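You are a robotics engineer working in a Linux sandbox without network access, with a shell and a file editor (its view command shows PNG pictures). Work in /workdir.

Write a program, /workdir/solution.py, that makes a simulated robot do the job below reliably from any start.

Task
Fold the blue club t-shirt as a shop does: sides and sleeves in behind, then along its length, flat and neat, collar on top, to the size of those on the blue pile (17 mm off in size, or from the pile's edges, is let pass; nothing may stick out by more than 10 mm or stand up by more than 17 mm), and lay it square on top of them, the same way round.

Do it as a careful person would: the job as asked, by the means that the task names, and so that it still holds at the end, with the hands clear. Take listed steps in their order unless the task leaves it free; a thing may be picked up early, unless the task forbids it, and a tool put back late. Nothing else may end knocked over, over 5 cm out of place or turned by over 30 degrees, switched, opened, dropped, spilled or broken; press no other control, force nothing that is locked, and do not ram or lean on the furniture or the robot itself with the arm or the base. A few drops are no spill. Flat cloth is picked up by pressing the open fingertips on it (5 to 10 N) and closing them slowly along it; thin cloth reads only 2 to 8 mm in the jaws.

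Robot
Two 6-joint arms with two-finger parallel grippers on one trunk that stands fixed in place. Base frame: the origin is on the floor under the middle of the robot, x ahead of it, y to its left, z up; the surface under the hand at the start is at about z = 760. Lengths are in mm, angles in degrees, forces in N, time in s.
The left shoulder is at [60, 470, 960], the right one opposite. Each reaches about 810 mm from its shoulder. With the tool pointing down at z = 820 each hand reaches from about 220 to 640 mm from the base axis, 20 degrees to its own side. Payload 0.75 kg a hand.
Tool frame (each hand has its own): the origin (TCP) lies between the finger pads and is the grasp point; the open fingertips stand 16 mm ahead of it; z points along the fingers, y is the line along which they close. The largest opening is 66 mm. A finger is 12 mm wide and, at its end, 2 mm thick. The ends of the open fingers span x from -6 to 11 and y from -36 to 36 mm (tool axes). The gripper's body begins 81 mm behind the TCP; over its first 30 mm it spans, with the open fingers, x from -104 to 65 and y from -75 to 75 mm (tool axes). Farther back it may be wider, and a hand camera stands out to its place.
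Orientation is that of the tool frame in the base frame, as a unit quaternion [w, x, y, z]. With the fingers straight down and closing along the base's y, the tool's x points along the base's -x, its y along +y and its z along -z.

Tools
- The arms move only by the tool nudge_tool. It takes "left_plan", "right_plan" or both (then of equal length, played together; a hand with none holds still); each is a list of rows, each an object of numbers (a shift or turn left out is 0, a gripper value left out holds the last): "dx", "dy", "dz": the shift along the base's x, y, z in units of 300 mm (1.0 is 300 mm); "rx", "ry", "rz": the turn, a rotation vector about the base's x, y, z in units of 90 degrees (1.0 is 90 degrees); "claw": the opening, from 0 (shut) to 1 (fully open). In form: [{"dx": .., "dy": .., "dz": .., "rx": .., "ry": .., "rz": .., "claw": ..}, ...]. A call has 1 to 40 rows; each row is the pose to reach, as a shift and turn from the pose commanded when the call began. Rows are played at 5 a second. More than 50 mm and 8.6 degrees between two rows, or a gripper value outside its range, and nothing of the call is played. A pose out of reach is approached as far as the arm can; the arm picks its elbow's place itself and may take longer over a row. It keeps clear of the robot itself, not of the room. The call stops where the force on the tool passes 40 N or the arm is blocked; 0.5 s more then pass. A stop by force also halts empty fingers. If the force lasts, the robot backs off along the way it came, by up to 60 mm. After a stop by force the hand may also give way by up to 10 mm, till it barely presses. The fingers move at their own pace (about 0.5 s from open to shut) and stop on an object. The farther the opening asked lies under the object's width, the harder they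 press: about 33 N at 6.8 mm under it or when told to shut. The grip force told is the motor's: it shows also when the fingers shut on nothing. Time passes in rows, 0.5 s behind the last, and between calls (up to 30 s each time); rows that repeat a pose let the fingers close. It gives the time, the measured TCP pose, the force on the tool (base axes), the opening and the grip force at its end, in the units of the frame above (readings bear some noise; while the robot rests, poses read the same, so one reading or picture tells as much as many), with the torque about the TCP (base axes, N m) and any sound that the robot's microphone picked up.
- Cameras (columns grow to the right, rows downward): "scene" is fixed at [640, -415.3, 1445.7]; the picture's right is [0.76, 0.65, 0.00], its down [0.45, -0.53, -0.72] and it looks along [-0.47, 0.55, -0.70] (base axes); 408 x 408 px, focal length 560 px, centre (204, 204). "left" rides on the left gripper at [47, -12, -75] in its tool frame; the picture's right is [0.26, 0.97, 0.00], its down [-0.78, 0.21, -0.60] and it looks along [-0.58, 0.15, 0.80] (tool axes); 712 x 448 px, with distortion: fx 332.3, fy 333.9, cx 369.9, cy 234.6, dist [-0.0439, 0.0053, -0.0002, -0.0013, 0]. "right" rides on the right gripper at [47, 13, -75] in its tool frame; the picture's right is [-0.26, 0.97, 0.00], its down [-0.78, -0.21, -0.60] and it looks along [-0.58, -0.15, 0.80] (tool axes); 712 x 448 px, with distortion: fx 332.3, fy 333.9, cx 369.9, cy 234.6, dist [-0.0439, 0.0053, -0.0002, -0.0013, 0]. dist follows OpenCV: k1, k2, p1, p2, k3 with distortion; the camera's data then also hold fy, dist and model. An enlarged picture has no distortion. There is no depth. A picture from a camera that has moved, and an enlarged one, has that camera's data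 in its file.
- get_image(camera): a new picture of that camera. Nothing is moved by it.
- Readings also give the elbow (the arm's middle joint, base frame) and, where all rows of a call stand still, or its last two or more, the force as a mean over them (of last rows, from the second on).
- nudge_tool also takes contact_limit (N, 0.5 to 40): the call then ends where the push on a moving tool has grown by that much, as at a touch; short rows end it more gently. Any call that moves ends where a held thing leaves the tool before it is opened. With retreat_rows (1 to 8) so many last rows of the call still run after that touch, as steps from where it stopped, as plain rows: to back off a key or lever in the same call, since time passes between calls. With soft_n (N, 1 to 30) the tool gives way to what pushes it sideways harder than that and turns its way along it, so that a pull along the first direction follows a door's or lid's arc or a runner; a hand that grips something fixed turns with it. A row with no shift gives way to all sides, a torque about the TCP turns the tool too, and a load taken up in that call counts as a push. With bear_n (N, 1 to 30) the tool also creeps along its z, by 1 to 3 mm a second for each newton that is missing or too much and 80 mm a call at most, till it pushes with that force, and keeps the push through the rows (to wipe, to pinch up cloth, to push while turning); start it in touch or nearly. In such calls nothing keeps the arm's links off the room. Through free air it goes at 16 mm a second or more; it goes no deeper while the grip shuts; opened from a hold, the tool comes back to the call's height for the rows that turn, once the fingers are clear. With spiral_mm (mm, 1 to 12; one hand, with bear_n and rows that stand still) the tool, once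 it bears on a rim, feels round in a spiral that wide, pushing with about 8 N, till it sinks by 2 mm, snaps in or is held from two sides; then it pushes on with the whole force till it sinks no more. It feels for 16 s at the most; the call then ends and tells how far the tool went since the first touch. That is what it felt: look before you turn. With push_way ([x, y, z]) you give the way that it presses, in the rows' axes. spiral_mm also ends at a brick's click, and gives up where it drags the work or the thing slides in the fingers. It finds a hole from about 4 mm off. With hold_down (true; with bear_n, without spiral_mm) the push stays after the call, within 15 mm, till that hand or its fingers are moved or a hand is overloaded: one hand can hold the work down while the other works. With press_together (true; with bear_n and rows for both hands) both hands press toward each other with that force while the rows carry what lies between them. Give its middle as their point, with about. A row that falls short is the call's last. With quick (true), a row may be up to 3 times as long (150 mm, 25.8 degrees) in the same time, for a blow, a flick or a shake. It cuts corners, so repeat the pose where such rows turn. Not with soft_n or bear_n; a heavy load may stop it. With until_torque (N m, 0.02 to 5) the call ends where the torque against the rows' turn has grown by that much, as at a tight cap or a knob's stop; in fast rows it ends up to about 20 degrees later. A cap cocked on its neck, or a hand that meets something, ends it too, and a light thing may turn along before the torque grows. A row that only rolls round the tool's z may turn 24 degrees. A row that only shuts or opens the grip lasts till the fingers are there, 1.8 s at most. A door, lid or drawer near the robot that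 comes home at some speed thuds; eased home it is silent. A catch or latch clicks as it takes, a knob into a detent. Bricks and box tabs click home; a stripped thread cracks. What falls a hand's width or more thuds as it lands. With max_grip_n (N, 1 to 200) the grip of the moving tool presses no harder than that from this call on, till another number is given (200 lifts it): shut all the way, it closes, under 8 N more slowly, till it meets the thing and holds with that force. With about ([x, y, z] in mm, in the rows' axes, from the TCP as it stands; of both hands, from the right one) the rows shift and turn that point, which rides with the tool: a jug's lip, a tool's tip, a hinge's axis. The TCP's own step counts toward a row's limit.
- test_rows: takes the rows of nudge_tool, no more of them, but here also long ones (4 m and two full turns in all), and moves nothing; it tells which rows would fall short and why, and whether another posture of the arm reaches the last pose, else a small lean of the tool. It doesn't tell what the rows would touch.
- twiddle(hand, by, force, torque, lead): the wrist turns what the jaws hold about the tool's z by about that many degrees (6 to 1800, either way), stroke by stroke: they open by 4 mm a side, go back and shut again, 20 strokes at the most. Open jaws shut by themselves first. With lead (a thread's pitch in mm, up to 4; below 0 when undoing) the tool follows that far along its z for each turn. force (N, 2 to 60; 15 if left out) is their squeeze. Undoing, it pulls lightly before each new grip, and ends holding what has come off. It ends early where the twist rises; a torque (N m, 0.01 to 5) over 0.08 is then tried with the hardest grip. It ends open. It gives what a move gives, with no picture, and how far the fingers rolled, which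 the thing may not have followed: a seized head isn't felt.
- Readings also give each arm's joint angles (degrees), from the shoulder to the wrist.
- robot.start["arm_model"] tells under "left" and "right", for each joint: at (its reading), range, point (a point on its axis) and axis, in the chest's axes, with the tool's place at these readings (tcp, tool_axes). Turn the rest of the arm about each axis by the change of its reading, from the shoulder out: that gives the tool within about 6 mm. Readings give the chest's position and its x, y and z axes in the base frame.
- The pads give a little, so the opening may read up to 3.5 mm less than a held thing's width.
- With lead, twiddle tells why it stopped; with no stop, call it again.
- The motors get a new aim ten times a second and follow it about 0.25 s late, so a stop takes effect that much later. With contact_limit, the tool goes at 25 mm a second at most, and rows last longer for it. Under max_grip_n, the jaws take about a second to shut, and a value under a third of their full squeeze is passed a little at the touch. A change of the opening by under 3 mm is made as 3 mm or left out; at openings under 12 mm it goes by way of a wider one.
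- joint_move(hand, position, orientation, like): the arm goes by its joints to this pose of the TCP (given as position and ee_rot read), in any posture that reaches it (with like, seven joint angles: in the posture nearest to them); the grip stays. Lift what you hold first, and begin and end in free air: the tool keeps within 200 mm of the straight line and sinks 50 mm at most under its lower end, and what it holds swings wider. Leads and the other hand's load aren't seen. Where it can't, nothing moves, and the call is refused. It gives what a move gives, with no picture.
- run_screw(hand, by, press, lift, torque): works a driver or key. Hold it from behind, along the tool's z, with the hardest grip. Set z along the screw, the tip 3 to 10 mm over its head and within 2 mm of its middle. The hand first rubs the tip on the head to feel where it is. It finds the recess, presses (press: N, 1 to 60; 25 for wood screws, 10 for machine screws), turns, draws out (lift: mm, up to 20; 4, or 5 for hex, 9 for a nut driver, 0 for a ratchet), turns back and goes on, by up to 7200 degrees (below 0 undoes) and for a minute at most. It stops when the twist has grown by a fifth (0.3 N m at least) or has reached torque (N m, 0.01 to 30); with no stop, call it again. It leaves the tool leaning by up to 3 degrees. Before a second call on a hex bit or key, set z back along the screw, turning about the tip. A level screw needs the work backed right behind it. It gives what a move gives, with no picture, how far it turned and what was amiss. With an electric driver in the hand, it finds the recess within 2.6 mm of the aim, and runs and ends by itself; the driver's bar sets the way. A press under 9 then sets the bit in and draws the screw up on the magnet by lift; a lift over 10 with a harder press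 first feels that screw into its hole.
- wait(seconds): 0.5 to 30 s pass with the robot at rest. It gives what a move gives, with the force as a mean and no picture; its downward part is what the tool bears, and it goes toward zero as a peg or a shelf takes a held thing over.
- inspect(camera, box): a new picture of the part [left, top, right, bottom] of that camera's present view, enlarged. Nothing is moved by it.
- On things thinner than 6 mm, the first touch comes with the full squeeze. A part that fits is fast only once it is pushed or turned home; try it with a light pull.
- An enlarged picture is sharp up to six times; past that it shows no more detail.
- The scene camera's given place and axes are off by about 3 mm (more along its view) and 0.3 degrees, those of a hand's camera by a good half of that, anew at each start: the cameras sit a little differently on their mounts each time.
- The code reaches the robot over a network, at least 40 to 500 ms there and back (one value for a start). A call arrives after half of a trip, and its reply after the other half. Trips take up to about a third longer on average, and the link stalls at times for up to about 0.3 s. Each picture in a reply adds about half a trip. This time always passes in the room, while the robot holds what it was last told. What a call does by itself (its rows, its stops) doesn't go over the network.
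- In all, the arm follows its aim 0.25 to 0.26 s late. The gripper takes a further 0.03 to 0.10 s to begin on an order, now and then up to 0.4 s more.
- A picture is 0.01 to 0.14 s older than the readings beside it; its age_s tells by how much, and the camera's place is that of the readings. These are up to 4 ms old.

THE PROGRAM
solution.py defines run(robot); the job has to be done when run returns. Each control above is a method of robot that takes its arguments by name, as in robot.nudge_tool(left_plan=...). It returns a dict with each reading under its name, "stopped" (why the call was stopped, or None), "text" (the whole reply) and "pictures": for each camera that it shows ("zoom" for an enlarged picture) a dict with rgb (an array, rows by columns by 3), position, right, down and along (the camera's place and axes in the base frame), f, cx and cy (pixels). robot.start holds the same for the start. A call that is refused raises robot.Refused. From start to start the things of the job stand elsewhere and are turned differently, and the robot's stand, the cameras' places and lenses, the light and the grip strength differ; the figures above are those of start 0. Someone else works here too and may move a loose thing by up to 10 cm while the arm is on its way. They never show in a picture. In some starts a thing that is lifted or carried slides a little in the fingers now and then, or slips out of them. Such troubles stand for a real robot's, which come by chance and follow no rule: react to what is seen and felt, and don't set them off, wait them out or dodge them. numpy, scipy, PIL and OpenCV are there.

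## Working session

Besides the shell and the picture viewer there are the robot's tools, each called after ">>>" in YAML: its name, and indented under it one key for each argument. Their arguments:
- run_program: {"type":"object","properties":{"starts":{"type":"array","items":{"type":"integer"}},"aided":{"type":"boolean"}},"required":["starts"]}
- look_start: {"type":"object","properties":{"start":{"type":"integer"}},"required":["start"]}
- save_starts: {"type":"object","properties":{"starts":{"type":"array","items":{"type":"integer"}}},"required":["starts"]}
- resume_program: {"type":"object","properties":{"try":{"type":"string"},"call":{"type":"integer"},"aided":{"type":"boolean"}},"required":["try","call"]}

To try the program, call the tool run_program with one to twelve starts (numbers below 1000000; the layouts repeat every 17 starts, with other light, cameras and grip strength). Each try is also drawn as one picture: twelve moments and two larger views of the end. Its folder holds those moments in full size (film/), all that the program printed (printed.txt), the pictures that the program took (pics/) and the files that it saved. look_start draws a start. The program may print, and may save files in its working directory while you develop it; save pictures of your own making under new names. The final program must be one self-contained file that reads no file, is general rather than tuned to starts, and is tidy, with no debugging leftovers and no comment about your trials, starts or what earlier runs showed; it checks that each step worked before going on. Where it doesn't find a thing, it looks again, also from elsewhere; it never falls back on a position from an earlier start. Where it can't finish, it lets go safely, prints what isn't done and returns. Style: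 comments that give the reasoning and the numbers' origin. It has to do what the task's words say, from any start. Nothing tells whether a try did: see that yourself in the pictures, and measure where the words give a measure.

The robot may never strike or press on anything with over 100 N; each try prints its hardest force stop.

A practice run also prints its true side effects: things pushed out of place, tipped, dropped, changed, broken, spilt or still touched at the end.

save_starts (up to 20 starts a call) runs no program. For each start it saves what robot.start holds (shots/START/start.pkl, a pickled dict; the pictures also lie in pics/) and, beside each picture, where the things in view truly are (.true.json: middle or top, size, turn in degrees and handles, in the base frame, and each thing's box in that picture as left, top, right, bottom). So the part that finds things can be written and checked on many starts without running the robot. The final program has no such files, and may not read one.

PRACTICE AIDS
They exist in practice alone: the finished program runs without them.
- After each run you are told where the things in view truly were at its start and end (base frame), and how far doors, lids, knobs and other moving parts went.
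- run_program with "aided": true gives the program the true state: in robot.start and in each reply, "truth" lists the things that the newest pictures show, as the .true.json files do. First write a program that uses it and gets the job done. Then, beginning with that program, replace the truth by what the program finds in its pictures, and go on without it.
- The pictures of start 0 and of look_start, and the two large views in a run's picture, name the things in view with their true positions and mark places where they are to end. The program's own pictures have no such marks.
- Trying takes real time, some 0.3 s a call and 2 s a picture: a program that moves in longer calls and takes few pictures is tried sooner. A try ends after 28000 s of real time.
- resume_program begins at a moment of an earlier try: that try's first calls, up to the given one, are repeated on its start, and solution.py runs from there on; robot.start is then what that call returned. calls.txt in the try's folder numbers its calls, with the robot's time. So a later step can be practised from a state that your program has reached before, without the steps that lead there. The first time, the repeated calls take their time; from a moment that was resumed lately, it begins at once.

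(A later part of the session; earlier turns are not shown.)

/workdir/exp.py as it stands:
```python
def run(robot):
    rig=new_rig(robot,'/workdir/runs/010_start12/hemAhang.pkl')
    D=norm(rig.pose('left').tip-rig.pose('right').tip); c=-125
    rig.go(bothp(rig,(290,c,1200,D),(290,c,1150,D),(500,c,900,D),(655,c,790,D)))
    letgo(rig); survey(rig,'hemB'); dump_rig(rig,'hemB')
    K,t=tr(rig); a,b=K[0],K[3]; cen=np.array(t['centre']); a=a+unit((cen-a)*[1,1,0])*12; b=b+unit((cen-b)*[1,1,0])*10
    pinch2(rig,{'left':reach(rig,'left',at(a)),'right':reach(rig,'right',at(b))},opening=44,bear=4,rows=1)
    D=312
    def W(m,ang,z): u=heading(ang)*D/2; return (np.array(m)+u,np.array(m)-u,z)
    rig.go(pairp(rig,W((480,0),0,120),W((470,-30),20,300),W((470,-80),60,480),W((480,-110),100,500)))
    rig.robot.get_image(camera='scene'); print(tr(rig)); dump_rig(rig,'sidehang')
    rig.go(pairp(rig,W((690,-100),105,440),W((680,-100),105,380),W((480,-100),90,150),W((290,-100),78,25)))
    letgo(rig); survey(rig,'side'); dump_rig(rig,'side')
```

View /workdir/v/m.png

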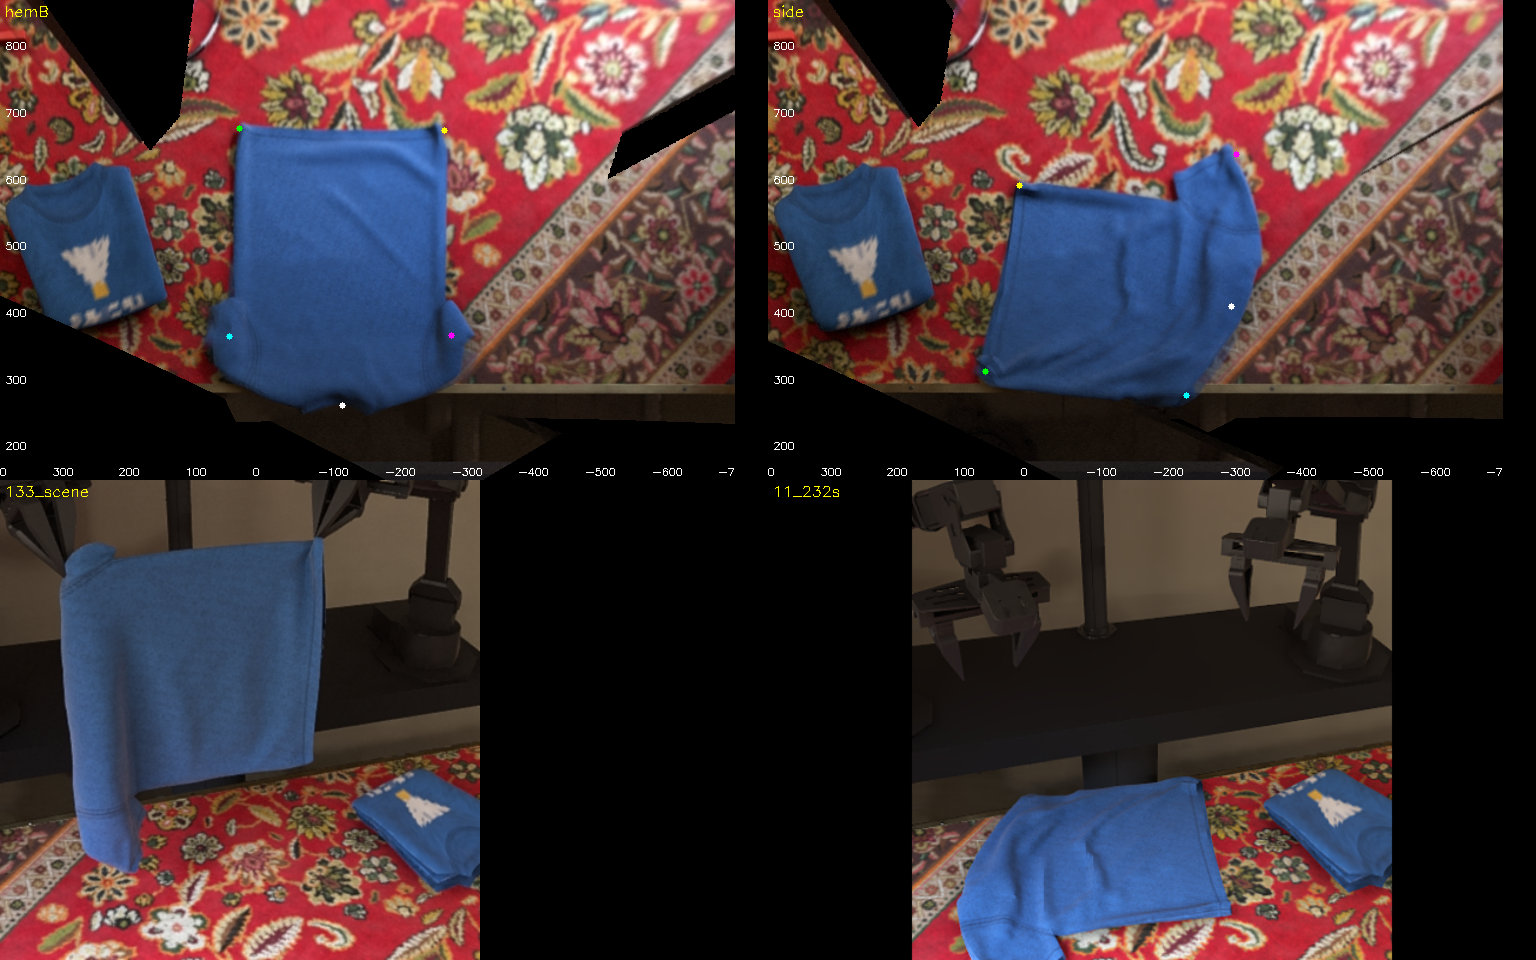

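```bash
cd /workdir; ls; ls src runs; wc -l src/* xlib.py exp.py; cat mk.sh
```

```text
exp.py
lib0.py
mk.sh
mont.py
o0.py
pics
runs
shots
solution.py
src
start0
t_map.py
v
xlib.py
runs:
002_start1
003_start0
004_start0
004_start7
005_start0
005_start7
006_start0
006_start12
006_start6
006_start7
006_start8
006_start9
007_start0
007_start12
007_start6
007_start7
008_start12
009_start12
010_start12
011_start12

src:
a_head.py
b_view.py
c_arm.py
dbg.py
   62 src/a_head.py
  241 src/b_view.py
  204 src/c_arm.py
   65 src/dbg.py
   86 xlib.py
   13 exp.py
  671 total
#!/bin/bash
# builds the practice program: library + debugging aids + experiment
cd /workdir; cat src/[a-z]_*.py src/dbg.py xlib.py ${1:-exp.py} > solution.py; python3 -c "import ast;ast.parse(open('/workdir/solution.py').read())"; date
```

```bash
cd /workdir; cat src/a_head.py src/b_view.py
```

```text
import numpy as np
import cv2
from scipy import ndimage
from scipy.optimize import least_squares
from scipy.spatial.transform import Rotation

HANDS = ("left", "right")
TABLE_Z = 760.0
UP = np.array([0.0, 0.0, 1.0])


def unit(v):
    v = np.asarray(v, float)
    return v / max(np.linalg.norm(v), 1e-9)


def norm(v):
    return float(np.linalg.norm(v))


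def rot(vector):
    """Rotation matrix of a rotation vector in radians."""
    return cv2.Rodrigues(np.asarray(vector, float))[0]


def rotvec(matrix):
    return Rotation.from_matrix(matrix).as_rotvec()


def at(xy, height=0.0):
    """The point so far above the table."""
    return np.array([xy[0], xy[1], TABLE_Z + height])


def across(v):
    """A plane vector turned a quarter turn to the left."""
    return np.array([-v[1], v[0]])


def heading(degrees):
    return np.array([np.cos(np.radians(degrees)), np.sin(np.radians(degrees))])


def bearing(v):
    return float(np.degrees(np.arctan2(v[1], v[0])))


def wrap(degrees):
    return (degrees + 180.0) % 360.0 - 180.0


def disc(radius):
    return cv2.getStructuringElement(cv2.MORPH_ELLIPSE, (2 * radius + 1,) * 2)


def grow(mask, radius):
    return cv2.dilate(mask.astype(np.uint8), disc(radius)) > 0


def shrink(mask, radius):
    return cv2.erode(mask.astype(np.uint8), disc(radius)) > 0


# ---------------------------------------------------------------- pictures

# Top views are drawn on one grid over the table: rows run along x, columns along y.
CELL = 1.5
GRID_ORIGIN = np.array([150.0, -810.0])
GRID_SHAPE = (520, 1000)

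# Outlines of the fingers in the left camera, as tangents (right, down); the right
# camera is its mirror image. They are drawn a little wide, as the mounts vary.
OPEN_FINGERS = (
    [(-1.3, -0.27), (-0.30, -0.335), (-0.30, -0.21), (-0.90, 0.78), (-1.3, 0.78)],
    [(0.325, -0.175), (0.262, -0.07), (0.435, 0.78), (1.3, 0.78), (1.3, 0.30), (0.87, 0.13)],
)
SHUT_FINGERS = (
    [(0.01, -0.26), (-0.30, -0.13), (-0.52, -0.16), (-0.67, -0.07), (-0.79, 0.20), (-0.80, 0.38),
     (-1.1, 0.78), (1.0, 0.78), (0.91, 0.35), (0.82, 0.13), (0.46, 0.05)],
)


def to_cells(xy):
    """Table coordinates to (column, row) of the grid."""
    return ((np.asarray(xy, float)[..., :2] - GRID_ORIGIN) / CELL)[..., ::-1]


def from_cells(cells):
    return np.asarray(cells, float)[..., ::-1] * CELL + GRID_ORIGIN


GRID_XY = from_cells(np.dstack(np.meshgrid(np.arange(GRID_SHAPE[1]),
                                           np.arange(GRID_SHAPE[0])))).astype(np.float32)


def blueness(rgb):
    """How much of a pixel's colour is blue over red, -1 to 1, whatever its brightness."""
    rgb = rgb.astype(np.float32)
    return (rgb[..., 2] - rgb[..., 0]) / (rgb[..., 2] + rgb[..., 0] + 16.0)


class View:
    """One picture with its camera; place and axes are corrected once it has been located."""

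    def __init__(self, picture, camera, opening=None):
        self.camera = camera
        self.rgb = np.asarray(picture["rgb"])
        self.told_place = np.array(picture["position"], float)
        axes = np.array([picture["right"], picture["down"], picture["along"]], float).T
        self.told_axes = Rotation.from_matrix(axes).as_matrix()
        self.place, self.axes = self.told_place.copy(), self.told_axes.copy()
        self.focal = np.array([picture["f"], picture.get("fy", picture["f"])], float)
        self.centre = np.array([picture["cx"], picture["cy"]], float)
        self.dist = np.array(picture.get("dist", np.zeros(5)), float)
        self.located = False
        self.clear = np.ones(self.rgb.shape[:2], np.uint8)
        if opening is not None:
            for outline in OPEN_FINGERS if opening > 60 else SHUT_FINGERS + OPEN_FINGERS * (opening > 12):
                outline = np.array(outline) * (1 if camera == "left" else -1, 1)
                cv2.fillPoly(self.clear, [np.int32(np.round(self.pixels(outline)))], 0)

    def pixels(self, tangents):
        x, y = tangents[..., 0], tangents[..., 1]
        k1, k2, p1, p2, k3 = self.dist.astype(x.dtype)
        r2 = np.minimum(x * x + y * y, 3.0)
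        gain = 1 + r2 * (k1 + r2 * (k2 + r2 * k3))
        u = x * gain + 2 * p1 * x * y + p2 * (r2 + 2 * x * x)
        v = y * gain + 2 * p2 * x * y + p1 * (r2 + 2 * y * y)
        return np.stack([u, v], -1) * self.focal.astype(x.dtype) + self.centre.astype(x.dtype)

    def tangents(self, points):
        """Directions of base-frame points in the camera; points behind it land far outside."""
        points = np.asarray(points)
        local = (points - self.place.astype(points.dtype)) @ self.axes.astype(points.dtype)
        return np.where(local[..., 2:] > 5, local[..., :2] / np.maximum(local[..., 2:], 5), 3)

    def project(self, points):
        return self.pixels(self.tangents(points))

    def rays(self, pixels):
        matrix = np.array([[self.focal[0], 0, self.centre[0]], [0, self.focal[1], self.centre[1]], [0, 0, 1]])
        flat = cv2.undistortPoints(np.asarray(pixels, float).reshape(-1, 1, 2), matrix, self.dist)[:, 0]
        return np.c_[flat, np.ones(len(flat))] @ self.axes.T

    def on_plane(self, pixels, height=0.0):
        rays = self.rays(pixels)
        return (self.place + rays * ((TABLE_Z + height - self.place[2]) / rays[:, 2:]))[:, :2]

    def from_above(self, height=0.0):
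        """The picture redrawn on the grid: colours, what is seen, and mm per pixel there."""
        points = np.dstack([GRID_XY, np.full(GRID_SHAPE, TABLE_Z + height, np.float32)])
        uv = np.ascontiguousarray(self.project(points), np.float32)
        colours = cv2.remap(self.rgb, uv, None, cv2.INTER_LINEAR)
        seen = cv2.remap(self.clear * 255, uv, None, cv2.INTER_LINEAR) > 250
        offset = points - self.place.astype(np.float32)
        reach = np.linalg.norm(offset, axis=2)
        depth = np.maximum(offset @ self.axes[:, 2].astype(np.float32), 1)
        coarse = np.sqrt(depth ** 3 / max(self.place[2] - TABLE_Z - height, 1)) / self.focal[0]
        return colours, seen & (reach < 4 * (self.place[2] - TABLE_Z)), coarse.astype(np.float32)

    def pattern(self):
        """The table cover's pattern from above, free of the lighting, and where it shows."""
        colours, seen, coarse = self.from_above()
        smooth = cv2.GaussianBlur(colours, (0, 0), 1.0)
        blue = shrink(blueness(smooth) > 0.15, 3)
        lit = cv2.blur(smooth.max(2), (9, 9)) > 14
        seen = shrink(seen & lit & ~grow(blue, 7), 1) & (coarse < 4.5)
        weight = seen.astype(np.float32)
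        green = np.log(smooth[..., 1].astype(np.float32) + 12)
        mean = cv2.GaussianBlur(green * weight, (0, 0), 6) / (cv2.GaussianBlur(weight, (0, 0), 6) + 1e-6)
        return (green - mean) * weight, seen, coarse


def match_patches(pattern, seen, reference, known, search, half=14, most=110):
    """Pairs of table points that show the same piece of pattern in two top views."""
    size = (2 * half + 1,) * 2
    whole = cv2.blur(seen.astype(np.float32), size) > 0.97
    whole &= cv2.blur(pattern * pattern, size) > 0.08 ** 2
    whole &= cv2.blur(known.astype(np.float32), size) > 0.8
    margin = half + search
    whole[:margin] = whole[-margin - 1:] = whole[:, :margin] = whole[:, -margin - 1:] = False
    stride = max(6, int(np.sqrt(whole.sum() / most)))
    pairs = []
    for row, col in np.argwhere(whole[::stride, ::stride]) * stride:
        patch = pattern[row - half:row + half + 1, col - half:col + half + 1]
        area = reference[row - margin:row + margin + 1, col - margin:col + margin + 1]
        score = cv2.matchTemplate(area, patch, cv2.TM_CCOEFF_NORMED)
        _, best, _, (u, v) = cv2.minMaxLoc(score)
        if best < 0.55 or not (0 < u < 2 * search and 0 < v < 2 * search):
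            continue
        du = (score[v, u + 1] - score[v, u - 1]) / (2 * (2 * best - score[v, u + 1] - score[v, u - 1]) + 1e-9)
        dv = (score[v + 1, u] - score[v - 1, u]) / (2 * (2 * best - score[v + 1, u] - score[v - 1, u]) + 1e-9)
        pairs.append([(col, row), (col + u + du - search, row + v + dv - search)])
    return from_cells(np.array(pairs, float).reshape(-1, 2, 2))


def consistent(pairs, tolerance):
    """The pairs that one mapping between two views of a plane explains."""
    if len(pairs) < 8:
        return pairs[:0]
    _, good = cv2.findHomography(pairs[:, 0], pairs[:, 1], cv2.RANSAC, tolerance)
    good = np.zeros(len(pairs), bool) if good is None else good[:, 0] > 0
    return pairs[good] if good.sum() >= max(8, 0.3 * len(pairs)) else pairs[:0]


def local_rays(view, xy):
    return (np.c_[xy, np.full(len(xy), TABLE_Z)] - view.place) @ view.axes


def hit_table(place, axes, rays):
    rays = rays @ axes.T
    return place[:2] + rays[:, :2] * ((TABLE_Z - place[2]) / rays[:, 2:])


class TableMap:
    """The pattern of the table cover as a map, on which every later picture is located.

    The arms' readings are degrees off, which is centimetres on the table; the
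    pattern gives a camera's place to about a millimetre.
    """

    def __init__(self, views):
        for search, tolerance in ((40, 5.0), (10, 2.5), (4, 1.5)):
            links = self.adjust(views, search, tolerance)
        self.sum = np.zeros(GRID_SHAPE, np.float32)
        self.weight = np.zeros(GRID_SHAPE, np.float32)
        for view, count in zip(views, links):
            view.located = count >= 25
            if view.located:
                self.add(view)

    @staticmethod
    def adjust(views, search, tolerance):
        """Move all cameras till their pictures agree; the told poses are weak anchors."""
        tops = [view.pattern() for view in views]
        ties, links = [], np.zeros(len(views), int)
        for i in range(len(views)):
            for j in range(i):
                pairs = consistent(match_patches(*tops[i][:2], *tops[j][:2], search, most=50), tolerance)
                if len(pairs):
                    ties.append((i, j, local_rays(views[i], pairs[:, 0]), local_rays(views[j], pairs[:, 1])))
                    links[[i, j]] += len(pairs)
        # Errors of the told poses as the robot's description gives them (mm, radians).
        slack = np.array([[3] * 3 + [0.005] * 3 if v.camera == "scene" else [12] * 3 + [0.07] * 3 for v in views])

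        def poses(x):
            return [(v.told_place + d[:3], rot(d[3:]) @ v.told_axes) for v, d in zip(views, x.reshape(-1, 6) * slack)]

        def misfit(x):
            cameras = poses(x)
            gaps = [(hit_table(*cameras[i], a) - hit_table(*cameras[j], b)).ravel() for i, j, a, b in ties]
            return np.concatenate([gap / np.sqrt(1 + np.abs(gap)) for gap in gaps] + [x])

        now = np.array([np.r_[v.place - v.told_place, rotvec(v.axes @ v.told_axes.T)] for v in views])
        for view, pose in zip(views, poses(least_squares(misfit, (now / slack).ravel(), max_nfev=15).x)):
            view.place, view.axes = pose
        return links

    def add(self, view, only_new=False):
        pattern, seen, coarse = view.pattern()
        weight = seen / np.maximum(coarse, 1.0) ** 4
        if only_new:
            weight[self.weight > 0] *= 0.05
        self.sum += pattern * weight
        self.weight += weight

    def locate(self, view, search=30):
        """Correct a view's pose by the map; it keeps its predicted pose if too little pattern shows."""
        reference = self.sum / (self.weight + 1e-9)
        place, axes = view.place, view.axes
        slack = np.array([6.0] * 3 + [0.03] * 3)
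        for reach, tolerance in ((search, 4.0), (5, 1.5)):
            pattern, seen, _ = view.pattern()
            pairs = consistent(match_patches(pattern, seen, reference, self.weight > 0, reach), tolerance)
            if len(pairs) < 12:
                view.place, view.axes = place, axes
                return False
            rays = local_rays(view, pairs[:, 0])

            def misfit(x):
                d = x * slack
                return np.r_[(hit_table(place + d[:3], rot(d[3:]) @ axes, rays) - pairs[:, 1]).ravel(), x]

            fit = least_squares(misfit, np.zeros(6))
            view.place, view.axes = place + (fit.x * slack)[:3], rot((fit.x * slack)[3:]) @ axes
        view.doubt = np.sqrt(np.diag(np.linalg.inv(fit.jac.T @ fit.jac))) * slack
        view.ties = len(pairs)
        view.located = True
        return True


def top_view(views, height=0.0):
    """One picture from above, each spot taken from the views that show it best."""
    total = np.zeros(GRID_SHAPE + (3,), np.float32)
    weights = np.zeros(GRID_SHAPE, np.float32)
    for view in views:
        colours, seen, coarse = view.from_above(height)
        inward = np.minimum(cv2.distanceTransform(seen.astype(np.uint8), cv2.DIST_L2, 3) / 15, 1)
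        weight = inward ** 2 / np.maximum(coarse, 0.7) ** 6
        total += colours * weight[..., None]
        weights += weight
    return (total / (weights[..., None] + 1e-12)).astype(np.uint8), weights > 0
```

```bash
cd /workdir; cat src/c_arm.py src/dbg.py
```

```text
# ---------------------------------------------------------------- arms

TIP = np.array([2.5, 0.0, 16.0])   # middle of the fingertips in the tool frame
JAWS = 66.0


def tool_axes(facing, lean=0.0):
    """Fingers level on the table; the tool leans by `lean` degrees, its tips toward `facing`.

    The hand camera looks toward `facing` too, and the fingers close across it.
    """
    ahead = np.r_[heading(facing), 0.0]
    z = -UP * np.cos(np.radians(lean)) + ahead * np.sin(np.radians(lean))
    y = np.cross(UP, ahead)
    return np.array([np.cross(y, z), y, z]).T


class Pose:
    """Where the fingertips truly are to be, with the tool's axes and the opening in mm."""

    def __init__(self, tip, axes, opening=None):
        self.tip, self.axes, self.opening = np.array(tip, float), axes, opening

    def shifted(self, by, opening=None):
        return Pose(self.tip + by, self.axes, opening)

    def steps_to(self, other, step, turn):
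        angle = np.degrees(norm(rotvec(other.axes @ self.axes.T)))
        return int(np.ceil(max(1, norm(other.tip - self.tip) / step, angle / turn)))

    def toward(self, other, share):
        turn = rot(rotvec(other.axes @ self.axes.T) * share)
        opening = other.opening
        if opening is not None and self.opening is not None:
            opening = self.opening + (opening - self.opening) * share
        return Pose(self.tip + (other.tip - self.tip) * share, turn @ self.axes, opening)


class Arm:
    """One arm's geometry, and the gap between its readings and the truth."""

    def __init__(self, name, start):
        self.name = name
        model = start["arm_model"][name]
        points = np.array(model["point"]) + start["chest position"]
        self.shoulder = points[1]
        self.upper, self.fore = norm(points[3] - points[1]), norm(points[5] - points[3])
        self.hand = norm(np.array(model["tcp"]) + start["chest position"] - points[5])
        self.sightings = []
        self.moves = 0
        self.read(start)
        self.aim = (self.tcp, self.axes)

    def read(self, reply):
        w, x, y, z = reply[self.name + "_ee_rot"]
        self.tcp = np.array(reply[self.name + "_position"], float)
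        self.axes = Rotation.from_quat([x, y, z, w]).as_matrix()
        self.opening = reply[self.name + "_grip_width"]
        self.force = np.array(reply[self.name + "_ft_force"], float)
        self.joints = np.delete(reply[self.name + "_joint angles"], 2)

    def slack(self, pose):
        """How far the wrist is from full stretch at this pose, in mm."""
        wrist = pose.tip - pose.axes @ (TIP + [0, 0, self.hand])
        return self.upper + self.fore - norm(wrist - self.shoulder)

    def chain(self, tcp, axes):
        """Points on the six joint axes and their directions, elbow up."""
        wrist = tcp - axes[:, 2] * self.hand
        out = unit(wrist - self.shoulder)
        span = min(norm(wrist - self.shoulder), self.upper + self.fore - 0.1)
        pitch = unit(np.cross(UP, out))
        along = (self.upper ** 2 - self.fore ** 2 + span ** 2) / (2 * span)
        elbow = self.shoulder + out * along + np.cross(out, pitch) * np.sqrt(self.upper ** 2 - along ** 2)
        forearm = unit(wrist - elbow)
        bend = np.cross(forearm, axes[:, 2])
        bend = unit(bend * np.sign(bend @ pitch + 0.3 * norm(bend)) + 0.05 * pitch)
        return (np.array([self.shoulder, self.shoulder, elbow, wrist, wrist, wrist]),
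                np.array([UP, pitch, pitch, forearm, bend, axes[:, 2]]))

    def jacobian(self, tcp, axes):
        points, directions = self.chain(tcp, axes)
        return np.vstack([np.cross(directions, tcp - points).T, directions.T])

    def note(self, view):
        """Learn from a located picture how far the tool is from its reading."""
        turn = view.axes @ view.told_axes.T
        shift = view.place + turn @ (self.tcp - view.told_place) - self.tcp
        self.sightings.append((self.tcp, self.axes, self.jacobian(self.tcp, self.axes),
                               np.r_[shift, rotvec(turn)], self.moves))

    def error(self, tcp, axes):
        if not self.sightings:
            return np.zeros(6)
        scale = np.array([2.0] * 3 + [0.012] * 3)
        rows, values = [np.eye(6) / 0.04], [np.zeros(6)]
        for place, _, jacobian, error, when in self.sightings:
            weight = 1 / (0.5 + norm(place - tcp) / 100 + 0.3 * min(self.moves - when, 3))
            rows.append(weight * jacobian / scale[:, None])
            values.append(weight * error / scale)
        offsets = np.linalg.lstsq(np.vstack(rows), np.concatenate(values), rcond=None)[0]
        return self.jacobian(tcp, axes) @ offsets

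    def true_pose(self):
        error = self.error(self.tcp, self.axes)
        axes = rot(error[3:]) @ self.axes
        return Pose(self.tcp + error[:3] + axes @ TIP, axes, self.opening)

    def reading_for(self, pose):
        """The reading at which the tool truly has this pose."""
        true_tcp = pose.tip - pose.axes @ TIP
        tcp, axes = true_tcp, pose.axes
        for _ in range(2):
            error = self.error(tcp, axes)
            tcp, axes = true_tcp - error[:3], rot(-error[3:]) @ pose.axes
        return tcp, axes


class Rig:
    """Both arms and their cameras."""

    def __init__(self, robot):
        self.robot = robot
        self.arms = {hand: Arm(hand, robot.start) for hand in HANDS}
        self.map = None

    def pose(self, hand):
        return self.arms[hand].true_pose()

    def take(self, reply):
        for arm in self.arms.values():
            arm.read(reply)
        return reply

    def rows(self, plans):
        """The poses as readings, split where a step would pass the limit of 50 mm and 8.6 degrees."""
        last = {hand: Pose(*self.arms[hand].aim) for hand in plans}
        rows = []
        for poses in zip(*plans.values()):
            row = {hand: Pose(*self.arms[hand].reading_for(pose), pose.opening) for hand, pose in zip(plans, poses)}
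            parts = max(last[hand].steps_to(row[hand], 49.0, 8.4) for hand in plans)
            rows += [{hand: last[hand].toward(row[hand], (i + 1) / parts) for hand in plans} for i in range(parts)]
            last = row
        return rows

    def play(self, plans, **options):
        """Play rows of poses, as many for each hand; returns the reply."""
        rows = self.rows(plans)
        for first in range(0, len(rows), 40):
            part, arguments = rows[first:first + 40], {}
            for hand in plans:
                tcp, axes = self.arms[hand].aim
                arguments[hand + "_plan"] = plan = []
                for pose in (row[hand] for row in part):
                    values = np.r_[(pose.tip - tcp) / 300, rotvec(pose.axes @ axes.T) / (np.pi / 2)]
                    plan.append(dict(zip(("dx", "dy", "dz", "rx", "ry", "rz"), map(float, values))))
                    if pose.opening is not None:
                        plan[-1]["claw"] = float(np.clip(pose.opening / JAWS, 0, 1))
            reply = self.take(self.robot.nudge_tool(**arguments, **options))
            for hand, end in part[-1].items():
                arm = self.arms[hand]
                arm.moves += 1
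                # After a stop, or where a row fell short, the robot's aim is near the tool again.
                lost = reply["stopped"] or "bear_n" in options or norm(end.tip - arm.tcp) > 20
                arm.aim = (arm.tcp, arm.axes) if lost else (end.tip, end.axes)
            if reply["stopped"]:
                break
        return reply

    def aimed(self, hand):
        """The true pose that belongs to the robot's present aim."""
        arm = self.arms[hand]
        error = arm.error(*arm.aim)
        axes = rot(error[3:]) @ arm.aim[1]
        return Pose(arm.aim[0] + error[:3] + axes @ TIP, axes)

    def go(self, paths, step=42.0, turn=7.5, stay=0, **options):
        """Lead the hands through their waypoints, in step with each other."""
        paths = {hand: [self.aimed(hand)] + (path if isinstance(path, list) else [path])
                 for hand, path in paths.items()}
        plans = {hand: [] for hand in paths}
        for leg in range(len(next(iter(paths.values()))) - 1):
            count = max(path[leg].steps_to(path[leg + 1], step, turn) for path in paths.values())
            for hand, path in paths.items():
                plans[hand] += [path[leg].toward(path[leg + 1], (i + 1) / count) for i in range(count)]
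        return self.play({hand: plan + plan[-1:] * stay for hand, plan in plans.items()}, **options)

    def view(self, hand, picture):
        """A hand camera's picture, with its pose as far as the arm's errors are known."""
        arm = self.arms[hand]
        view = View(picture, hand, arm.opening)
        error = arm.error(arm.tcp, arm.axes)
        turn = rot(error[3:])
        view.place = arm.tcp + error[:3] + turn @ (view.told_place - arm.tcp)
        view.axes = turn @ view.told_axes
        return view

    def look(self, hand):
        view = self.view(hand, self.robot.get_image(camera=hand)["pictures"][hand])
        if self.map is not None and self.map.locate(view):
            self.arms[hand].note(view)
        return view


import pickle, time, os
np.set_printoptions(precision=1, suppress=True, linewidth=160)
_LOG = dict(n=0, t0=time.time(), truth=None, clock=0)
class Spy:
    def __init__(s, robot):
        s._r = robot; s.start = robot.start; s.Refused = robot.Refused; s.calls = 0
        _LOG['truth'] = robot.start.get('truth')
    def __getattr__(s, name):
        fn = getattr(s._r, name)
        def call(**kw):
            t = time.time(); r = fn(**kw); s.calls += 1; _LOG['calls'] = _LOG.get('calls', 0) + 1
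            if r.get('truth'): _LOG['truth'] = r['truth']
            if 'left_position' in r:
                _LOG['clock'] = r['clock']
                hs = [h for h in HANDS if h + '_plan' in kw] or HANDS
                extra = [l for l in r['text'].split('\n') if not l.startswith(('left_', 'right_', 'chest', 'clock', 'left joints', 'right joints'))]
                opts = {k: v for k, v in kw.items() if not k.endswith('_plan')}
                print(f"   #{_LOG['calls']} t={r['clock']} real={time.time()-t:.0f} n={len(kw.get(hs[0]+'_plan', []))} {opts or ''}",
                      *[f"{h[0]}:{r[h+'_position']} w={r[h+'_grip_width']} F={r[h+'_ft_force']}" for h in hs], ' | '.join(extra)[:260])
            return r
        return call
def shirt_truth():
    for t in _LOG['truth'] or []:
        if t['name'].startswith('blue'): return t
def save_state(name, obj):
    pickle.dump((obj, _LOG.get('calls', 0)), open(name + '.pkl', 'wb'))
def save_top(name, views, marks=(), height=0.0):
    im, _ = top_view(views, height)
    im = np.ascontiguousarray(im[..., ::-1])
    for k, p in enumerate(marks):
        c = tuple(np.int32(np.round(to_cells(p))))
        cv2.circle(im, c, 3, [(0,255,0),(0,255,255),(255,0,255),(255,255,0),(255,255,255)][k % 5], -1)
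    im = np.ascontiguousarray(im[::-1, ::-1])
    for y in range(-700, 700, 100): cv2.putText(im, str(y), (int(999 - (y + 810) / CELL) - 12, 515), 0, 0.35, (255, 255, 255), 1)
    for x in range(200, 900, 100): cv2.putText(im, str(x), (200, int(519 - (x - 150) / CELL) + 4), 0, 0.35, (255, 255, 255), 1)
    cv2.imwrite(name + '.png', im[40:, 195:930])

def dump_rig(rig, name='state', **extra):
    d = dict(sum=rig.map.sum, weight=rig.map.weight, arms={h: (a.sightings, a.moves, a.aim) for h, a in rig.arms.items()},
             model=_LOG['model'], calls=_LOG.get('calls', 0), extra=extra,
             fields={k: v for k, v in rig.__dict__.items() if k not in ('robot', 'arms', 'map')})
    pickle.dump(d, open(name + '.pkl', 'wb')); print('state', name, 'after call', d['calls'])
def new_rig(robot, path=None, cls=None):
    cls = cls or Rig
    robot = Spy(robot)
    if path is None:
        _LOG['model'] = {k: robot.start[k] for k in ('arm_model', 'chest position')}
        return cls(robot)
    d = pickle.load(open(path, 'rb'))
    _LOG['model'] = d['model']; _LOG['calls'] = d['calls']
    st = dict(robot.start)
    if 'left_position' not in st: st = dict(robot.wait(seconds=0.5))
    st.update(d['model']); robot.start = st
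    rig = cls(robot)
    rig.map = TableMap.__new__(TableMap); rig.map.sum, rig.map.weight = d['sum'], d['weight']
    for h, (s, m, aim) in d['arms'].items(): rig.arms[h].sightings, rig.arms[h].moves, rig.arms[h].aim = s, m, aim
    rig.__dict__.update(d['fields']); rig.extra = d['extra']
    return rig
def start_no():
    import re
    m = re.search(r'start(\d+)', os.getcwd()); return int(m.group(1)) if m else -1
import builtins
_F = open('log.txt', 'a', buffering=1) if os.path.basename(os.getcwd()) != 'workdir' else None
def print(*a, **k): builtins.print(*a, **k, file=_F)
```

```bash
cd /workdir; cat xlib.py exp.py
```

```text
SIDE={'left':1,'right':-1}
def setup(rig):
    robot=rig.robot
    views=[View(robot.start['pictures']['scene'],'scene')]+[rig.view(h,robot.start['pictures'][h]) for h in HANDS]
    for x,y,lean,f in ((330,230,0,-15),(420,160,15,-30)):
        rig.go({'left':Pose([x,y,1110],tool_axes(f,lean),66),'right':Pose([x,-y,1110],tool_axes(-f,lean),66)})
        views+=[rig.look(h) for h in HANDS]
    rig.map=TableMap(views)
    for h,v in zip(HANDS,views[-2:]): rig.arms[h].note(v)
    return views
def reach(rig,h,tip,opening=None,facing=None,lo=0,hi=110,margin=15):
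    arm=rig.arms[h]; tip=np.array(tip,float)
    if facing is None: facing=bearing(tip-arm.shoulder)
    for lean in range(lo,hi,3):
        P=Pose(tip,tool_axes(facing,lean),opening)
        if arm.slack(P)>margin: return P
    print('UNREACHABLE',h,tip); return P
def survey(rig,name,marks=()):
    views=[]
    for L,R in (([300,120,1120],[310,-330,1130]),([400,130,1100],[420,-250,1100])):
        rig.go({'left':reach(rig,'left',L,66,-40,lo=-6),'right':reach(rig,'right',R,66,15,lo=-6)})
        views+=[rig.look(h) for h in HANDS]
    t=shirt_truth()
    if t: print(name,t); marks=list(marks)+t['own_corners']+[t['neck']]
    save_top(name,views,marks)
    return views
def settle(rig,poses,tol=2.0,tries=3):
    for _ in range(tries):
        off={h:P.tip-rig.pose(h).tip for h,P in poses.items()}
        if max(norm(o) for o in off.values())<tol: break
        rig.go({h:Pose(rig.aimed(h).tip+off[h],P.axes,P.opening) for h,P in poses.items()})
def pinch(rig,poses,opening=40,depth=12,hover=60):
    rig.go({h:P.shifted(UP*hover,66) for h,P in poses.items()})
    for h in poses: rig.look(h)
    rig.go({h:P.shifted(UP*15,opening) for h,P in poses.items()})
    off={h:(P.tip-rig.pose(h).tip)*[1,1,0] for h,P in poses.items()}
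    base={h:Pose(rig.aimed(h).tip+off[h]-UP*(15+depth),P.axes,opening) for h,P in poses.items()}
    rig.go(base,step=14,stay=1)
    print('pressed',{h:rig.pose(h).tip-P.tip for h,P in poses.items()})
    rig.play({h:[B.shifted(0,o) for o in np.linspace(opening,0,6)[1:]] for h,B in base.items()})
    print('shut',{h:(rig.pose(h).tip-P.tip,rig.arms[h].opening) for h,P in poses.items()})
def peek(rig,h,target,place,name=None):
    """point the camera of hand h at a target from about that fingertip place"""
    d=np.array(target,float)-place
    lean=90+np.degrees(np.arctan2(d[2],norm(d[:2])))-25
    rig.go({h:Pose(place,tool_axes(bearing(d)+SIDE[h]*-0,lean),66)})
    return rig.look(h)
def pinch2(rig,poses,opening=66,bear=6,rows=6,hover=60,low=6,depth=0):
    rig.go({h:P.shifted(UP*hover,66) for h,P in poses.items()})
    for h in poses: rig.look(h)
    rig.go({h:P.shifted(UP*20,opening) for h,P in poses.items()})
    off={h:(P.tip+UP*low-rig.pose(h).tip) for h,P in poses.items()}
    base={h:Pose(rig.aimed(h).tip+off[h],P.axes,opening) for h,P in poses.items()}
    rig.go(base,step=14)
    print('low',{h:rig.pose(h).tip-P.tip for h,P in poses.items()})
    if bear:
        rig.play({h:[B]*3 for h,B in base.items()},bear_n=bear)
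        print('pressed',{h:rig.pose(h).tip-P.tip for h,P in poses.items()})
        for h in poses: rig.robot.get_image(camera=h)
        rig.play({h:[rig.aimed(h).shifted(0,o) for o in np.linspace(opening,0,rows+1)[1:]] for h,B in base.items()},bear_n=bear)
    else:
        for h in poses: rig.robot.get_image(camera=h)
        rig.play({h:[rig.aimed(h).shifted(0,o) for o in np.linspace(opening,0,rows+1)[1:]] for h,B in base.items()})
    for h in poses: rig.robot.get_image(camera=h)
    print('shut',{h:(rig.pose(h).tip-P.tip,rig.arms[h].opening) for h,P in poses.items()})
def tr(rig,cam='left'):
    t=shirt_truth(); return np.array(t['own_corners']+[t['neck']]),t
def hang_lay(rig,h,name,x=430):
    p=rig.pose(h).tip
    rig.go({h:[reach(rig,h,p+UP*150),reach(rig,h,[x,-150,1150]),reach(rig,h,[x,-80,1430])]})
    if rig.arms[h].opening<0.3: print('EMPTY'); rig.go({h:rig.aimed(h).shifted(0,66)}); return False
    peek(rig,'left',[x,-80,1130],np.array([400,350,1100.]))
    K,t=tr(rig); print('hanging',rig.pose(h).tip,K,t['corners'])
    L=rig.pose(h).tip[2]-min(K[:,2].min(),np.array(t['corners'])[:,2].min())
    print('length',L)
    rig.go({h:[reach(rig,h,[x,-20,760+L-10]),reach(rig,h,[x,-20-L*0.55,760+L*0.45]),reach(rig,h,[x,-20-L,790])]})
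    rig.go({h:[rig.aimed(h).shifted(0,66),rig.aimed(h).shifted(UP*100,66)]})
    survey(rig,name); dump_rig(rig,name); return True
def bothp(rig,*ws):
    P=[{'left':reach(rig,'left',[x,c+d/2,z]),'right':reach(rig,'right',[x,c-d/2,z])} for x,c,z,d in ws]
    return {h:[p[h] for p in P] for h in HANDS}
def letgo(rig,hs=HANDS,o=40):
    rig.go({h:[rig.aimed(h).shifted(0,o),rig.aimed(h).shifted(UP*90,o)] for h in hs})
def pairp(rig,*ws):
    P=[{'left':reach(rig,'left',at(a,z)),'right':reach(rig,'right',at(b,z))} for a,b,z in ws]
    return {h:[p[h] for p in P] for h in HANDS}
def run(robot):
    rig=new_rig(robot,'/workdir/runs/010_start12/hemAhang.pkl')
    D=norm(rig.pose('left').tip-rig.pose('right').tip); c=-125
    rig.go(bothp(rig,(290,c,1200,D),(290,c,1150,D),(500,c,900,D),(655,c,790,D)))
    letgo(rig); survey(rig,'hemB'); dump_rig(rig,'hemB')
    K,t=tr(rig); a,b=K[0],K[3]; cen=np.array(t['centre']); a=a+unit((cen-a)*[1,1,0])*12; b=b+unit((cen-b)*[1,1,0])*10
    pinch2(rig,{'left':reach(rig,'left',at(a)),'right':reach(rig,'right',at(b))},opening=44,bear=4,rows=1)
    D=312
    def W(m,ang,z): u=heading(ang)*D/2; return (np.array(m)+u,np.array(m)-u,z)
    rig.go(pairp(rig,W((480,0),0,120),W((470,-30),20,300),W((470,-80),60,480),W((480,-110),100,500)))
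    rig.robot.get_image(camera='scene'); print(tr(rig)); dump_rig(rig,'sidehang')
    rig.go(pairp(rig,W((690,-100),105,440),W((680,-100),105,380),W((480,-100),90,150),W((290,-100),78,25)))
    letgo(rig); survey(rig,'side'); dump_rig(rig,'side')
```

```bash
cd /workdir; ls runs/011_start12 runs/011_start12/film runs/011_start12/pics; cat runs/011_start12/log.txt | cut -c1-330; ls start0/pics
```

```text
runs/011_start12:
calls.txt
film
film.png
hemB.pkl
hemB.png
log.txt
pics
printed.txt
side.pkl
side.png
sidehang.pkl
solution.py

runs/011_start12/film:
00_134s.png
01_143s.png
02_155s.png
03_160s.png
04_169s.png
05_179s.png
06_179s.png
07_190s.png
08_203s.png
09_210s.png
10_224s.png
11_232s.png

runs/011_start12/pics:
108_scene.json
108_scene.png
113_left.json
113_left.png
114_right.json
114_right.png
117_left.json
117_left.png
118_right.json
118_right.png
120_left.json
120_left.png
121_right.json
121_right.png
126_left.json
126_left.png
127_right.json
127_right.png
130_left.json
130_left.png
131_right.json
131_right.png
133_scene.json
133_scene.png
137_left.json
137_left.png
138_right.json
138_right.png
141_left.json
141_left.png
142_right.json
142_right.png
   #84 t=165.6 real=15 n=20  l:[629.3, 30.5, 813.1] w=2.4 F=[-10.8, 6.9, 2.8] r:[651.3, -271.6, 797.0] w=3.6 F=[-12.7, -2.0, 2.3] 
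   #85 t=168.7 real=9 n=4  l:[635.0, 37.6, 879.7] w=40.3 F=[-0.5, 0.2, -4.8] r:[656.1, -284.2, 881.1] w=40.3 F=[-10.9, -2.8, -0.9] 
   #86 t=171.9 real=2 n=11  l:[336.2, 112.7, 1152.7] w=66.0 F=[-7.2, 11.7, -10.0] r:[323.9, -341.9, 1141.8] w=66.0 F=[5.7, 0.9, 2.8] left hand out of reach, approached as far as the arm can: row 11 (row 11: joint 5 at its end (1 is at the shoulder); short by 29.0 mm and 4.0 degrees)
   #89 t=178.8 real=1 n=4  l:[400.4, 128.9, 1106.7] w=66.0 F=[11.6, -13.6, 8.0] r:[427.0, -265.5, 1112.5] w=66.0 F=[-9.8, -6.6, -8.1] 
hemB {'name': 'blue club t-shirt', 'centre': [450.0, -117.0, 765.0], 'corners': [[318.0, 73.0, 778.0], [304.0, -297.0, 773.0], [673.0, -270.0, 769.0], [677.0, 37.0, 770.0]], 'top_z': 797.0, 'own_corners': [[677.0, 37.0, 770.0], [673.0, -270.0, 769.0], [366.0, -280.0, 761.0], [364.0, 53.0, 761.0]], 'lies_open': 0.91, 'neck': [261
state hemB after call 91
   #92 t=186.8 real=2 n=10  l:[643.9, 37.2, 814.4] w=66.0 F=[-15.0, 9.7, 3.9] r:[376.6, 27.2, 828.8] w=66.0 F=[-10.6, -14.9, 0.8] 
   #95 t=193.2 real=3 n=1  l:[643.7, 38.6, 774.2] w=43.9 F=[-14.4, 10.1, 4.7] r:[375.9, 31.7, 793.5] w=43.9 F=[-0.2, -0.1, 2.9] 
   #96 t=194.5 real=4 n=2  l:[652.4, 33.3, 774.0] w=44.2 F=[-16.7, 13.5, 4.9] r:[375.0, 34.5, 780.9] w=43.9 F=[-10.1, -17.8, 6.1] left hand out of reach, approached as far as the arm can: row 2 (row 2: joint 2 at its end (1 is at the shoulder); short by 3.0 mm and 0.0 degrees)
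low {'left': array([-2.2, -0.3,  8.5]), 'right': array([ 2.4, -5.8,  4.9])}
   #97 t=196.1 real=5 n=3 {'bear_n': 4} l:[652.7, 33.2, 774.0] w=44.2 F=[-15.5, 12.2, 5.4] r:[375.0, 34.8, 780.8] w=43.7 F=[-8.4, -17.3, 6.6] left hand out of reach, approached as far as the arm can: row 2 (row 2: joint 2 at its end (1 is at the shoulder); short by 0.0 mm and 0.0 degrees)
pressed {'left': array([-1.9, -0.5,  8.4]), 'right': array([ 2. , -5.3,  4.8])}
   #100 t=203.3 real=24 n=1 {'bear_n': 4} l:[652.5, 32.2, 774.4] w=1.9 F=[-8.5, 7.2, 5.3] r:[372.4, 40.0, 780.7] w=7.7 F=[3.5, 3.8, 7.9] 
shut {'left': (array([-2. , -1.5,  8.8]), 1.9), 'right': (array([-0.6,  0. ,  4.7]), 7.7)}
   #103 t=209.3 real=18 n=19  l:[455.1, 39.3, 1259.4] w=1.9 F=[12.9, -15.9, 11.4] r:[497.0, -256.4, 1266.8] w=2.9 F=[-3.5, 3.4, -1.4] 
(array([[ 470.,   37., 1257.],
       [ 476.,   37.,  941.],
       [ 527., -239.,  855.],
       [ 499., -212., 1246.],
       [ 456., -247., 1070.]]), {'name': 'blue club t-shirt', 'centre': [493.0, -158.0, 1096.0], 'corners': [[449.0, 42.0, 1250.0], [441.0, -265.0, 1031.0], [532.0, -281.0, 911.0], [488.0, 38.0, 1097.0]], 'top_z': 1284.0, 'own_corners': [[470.0, 37.0, 1257.0], [476.0, 37.0, 941.0], [527.0, -239.0, 855.0], [499.0, -212.0, 1246.0]
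state sidehang after call 104
   #105 t=215.7 real=19 n=24  l:[321.4, 42.9, 803.8] w=1.9 F=[4.4, -14.0, -1.9] r:[266.2, -266.1, 812.2] w=2.2 F=[6.2, 11.3, -3.2] 
   #106 t=217.6 real=6 n=4  l:[327.1, 56.2, 881.5] w=39.8 F=[0.2, -0.4, -4.1] r:[260.1, -276.8, 893.9] w=40.3 F=[-1.8, -0.8, -3.6] 
   #107 t=219.9 real=3 n=7  l:[309.9, 115.6, 1140.7] w=66.0 F=[-8.4, 12.1, -9.5] r:[315.5, -332.2, 1147.3] w=66.0 F=[-5.9, -3.3, -5.3] 
   #110 t=228.5 real=2 n=4  l:[408.0, 128.9, 1124.7] w=66.0 F=[0.6, -1.6, 4.9] r:[428.3, -257.3, 1117.5] w=66.0 F=[-10.8, -6.2, -7.6] 
side {'name': 'blue club t-shirt', 'centre': [421.0, -161.0, 763.0], 'corners': [[266.0, -239.0, 725.0], [647.0, -299.0, 769.0], [594.0, 21.0, 762.0], [306.0, 78.0, 770.0]], 'top_z': 792.0, 'own_corners': [[312.0, 71.0, 776.0], [591.0, 19.0, 771.0], [637.0, -306.0, 770.0], [276.0, -231.0, 690.0]], 'lies_open': 0.79, 'neck': [410
state side after call 112
000_left.json
000_left.png
000_right.json
000_right.png
000_scene.json
000_scene.png
```

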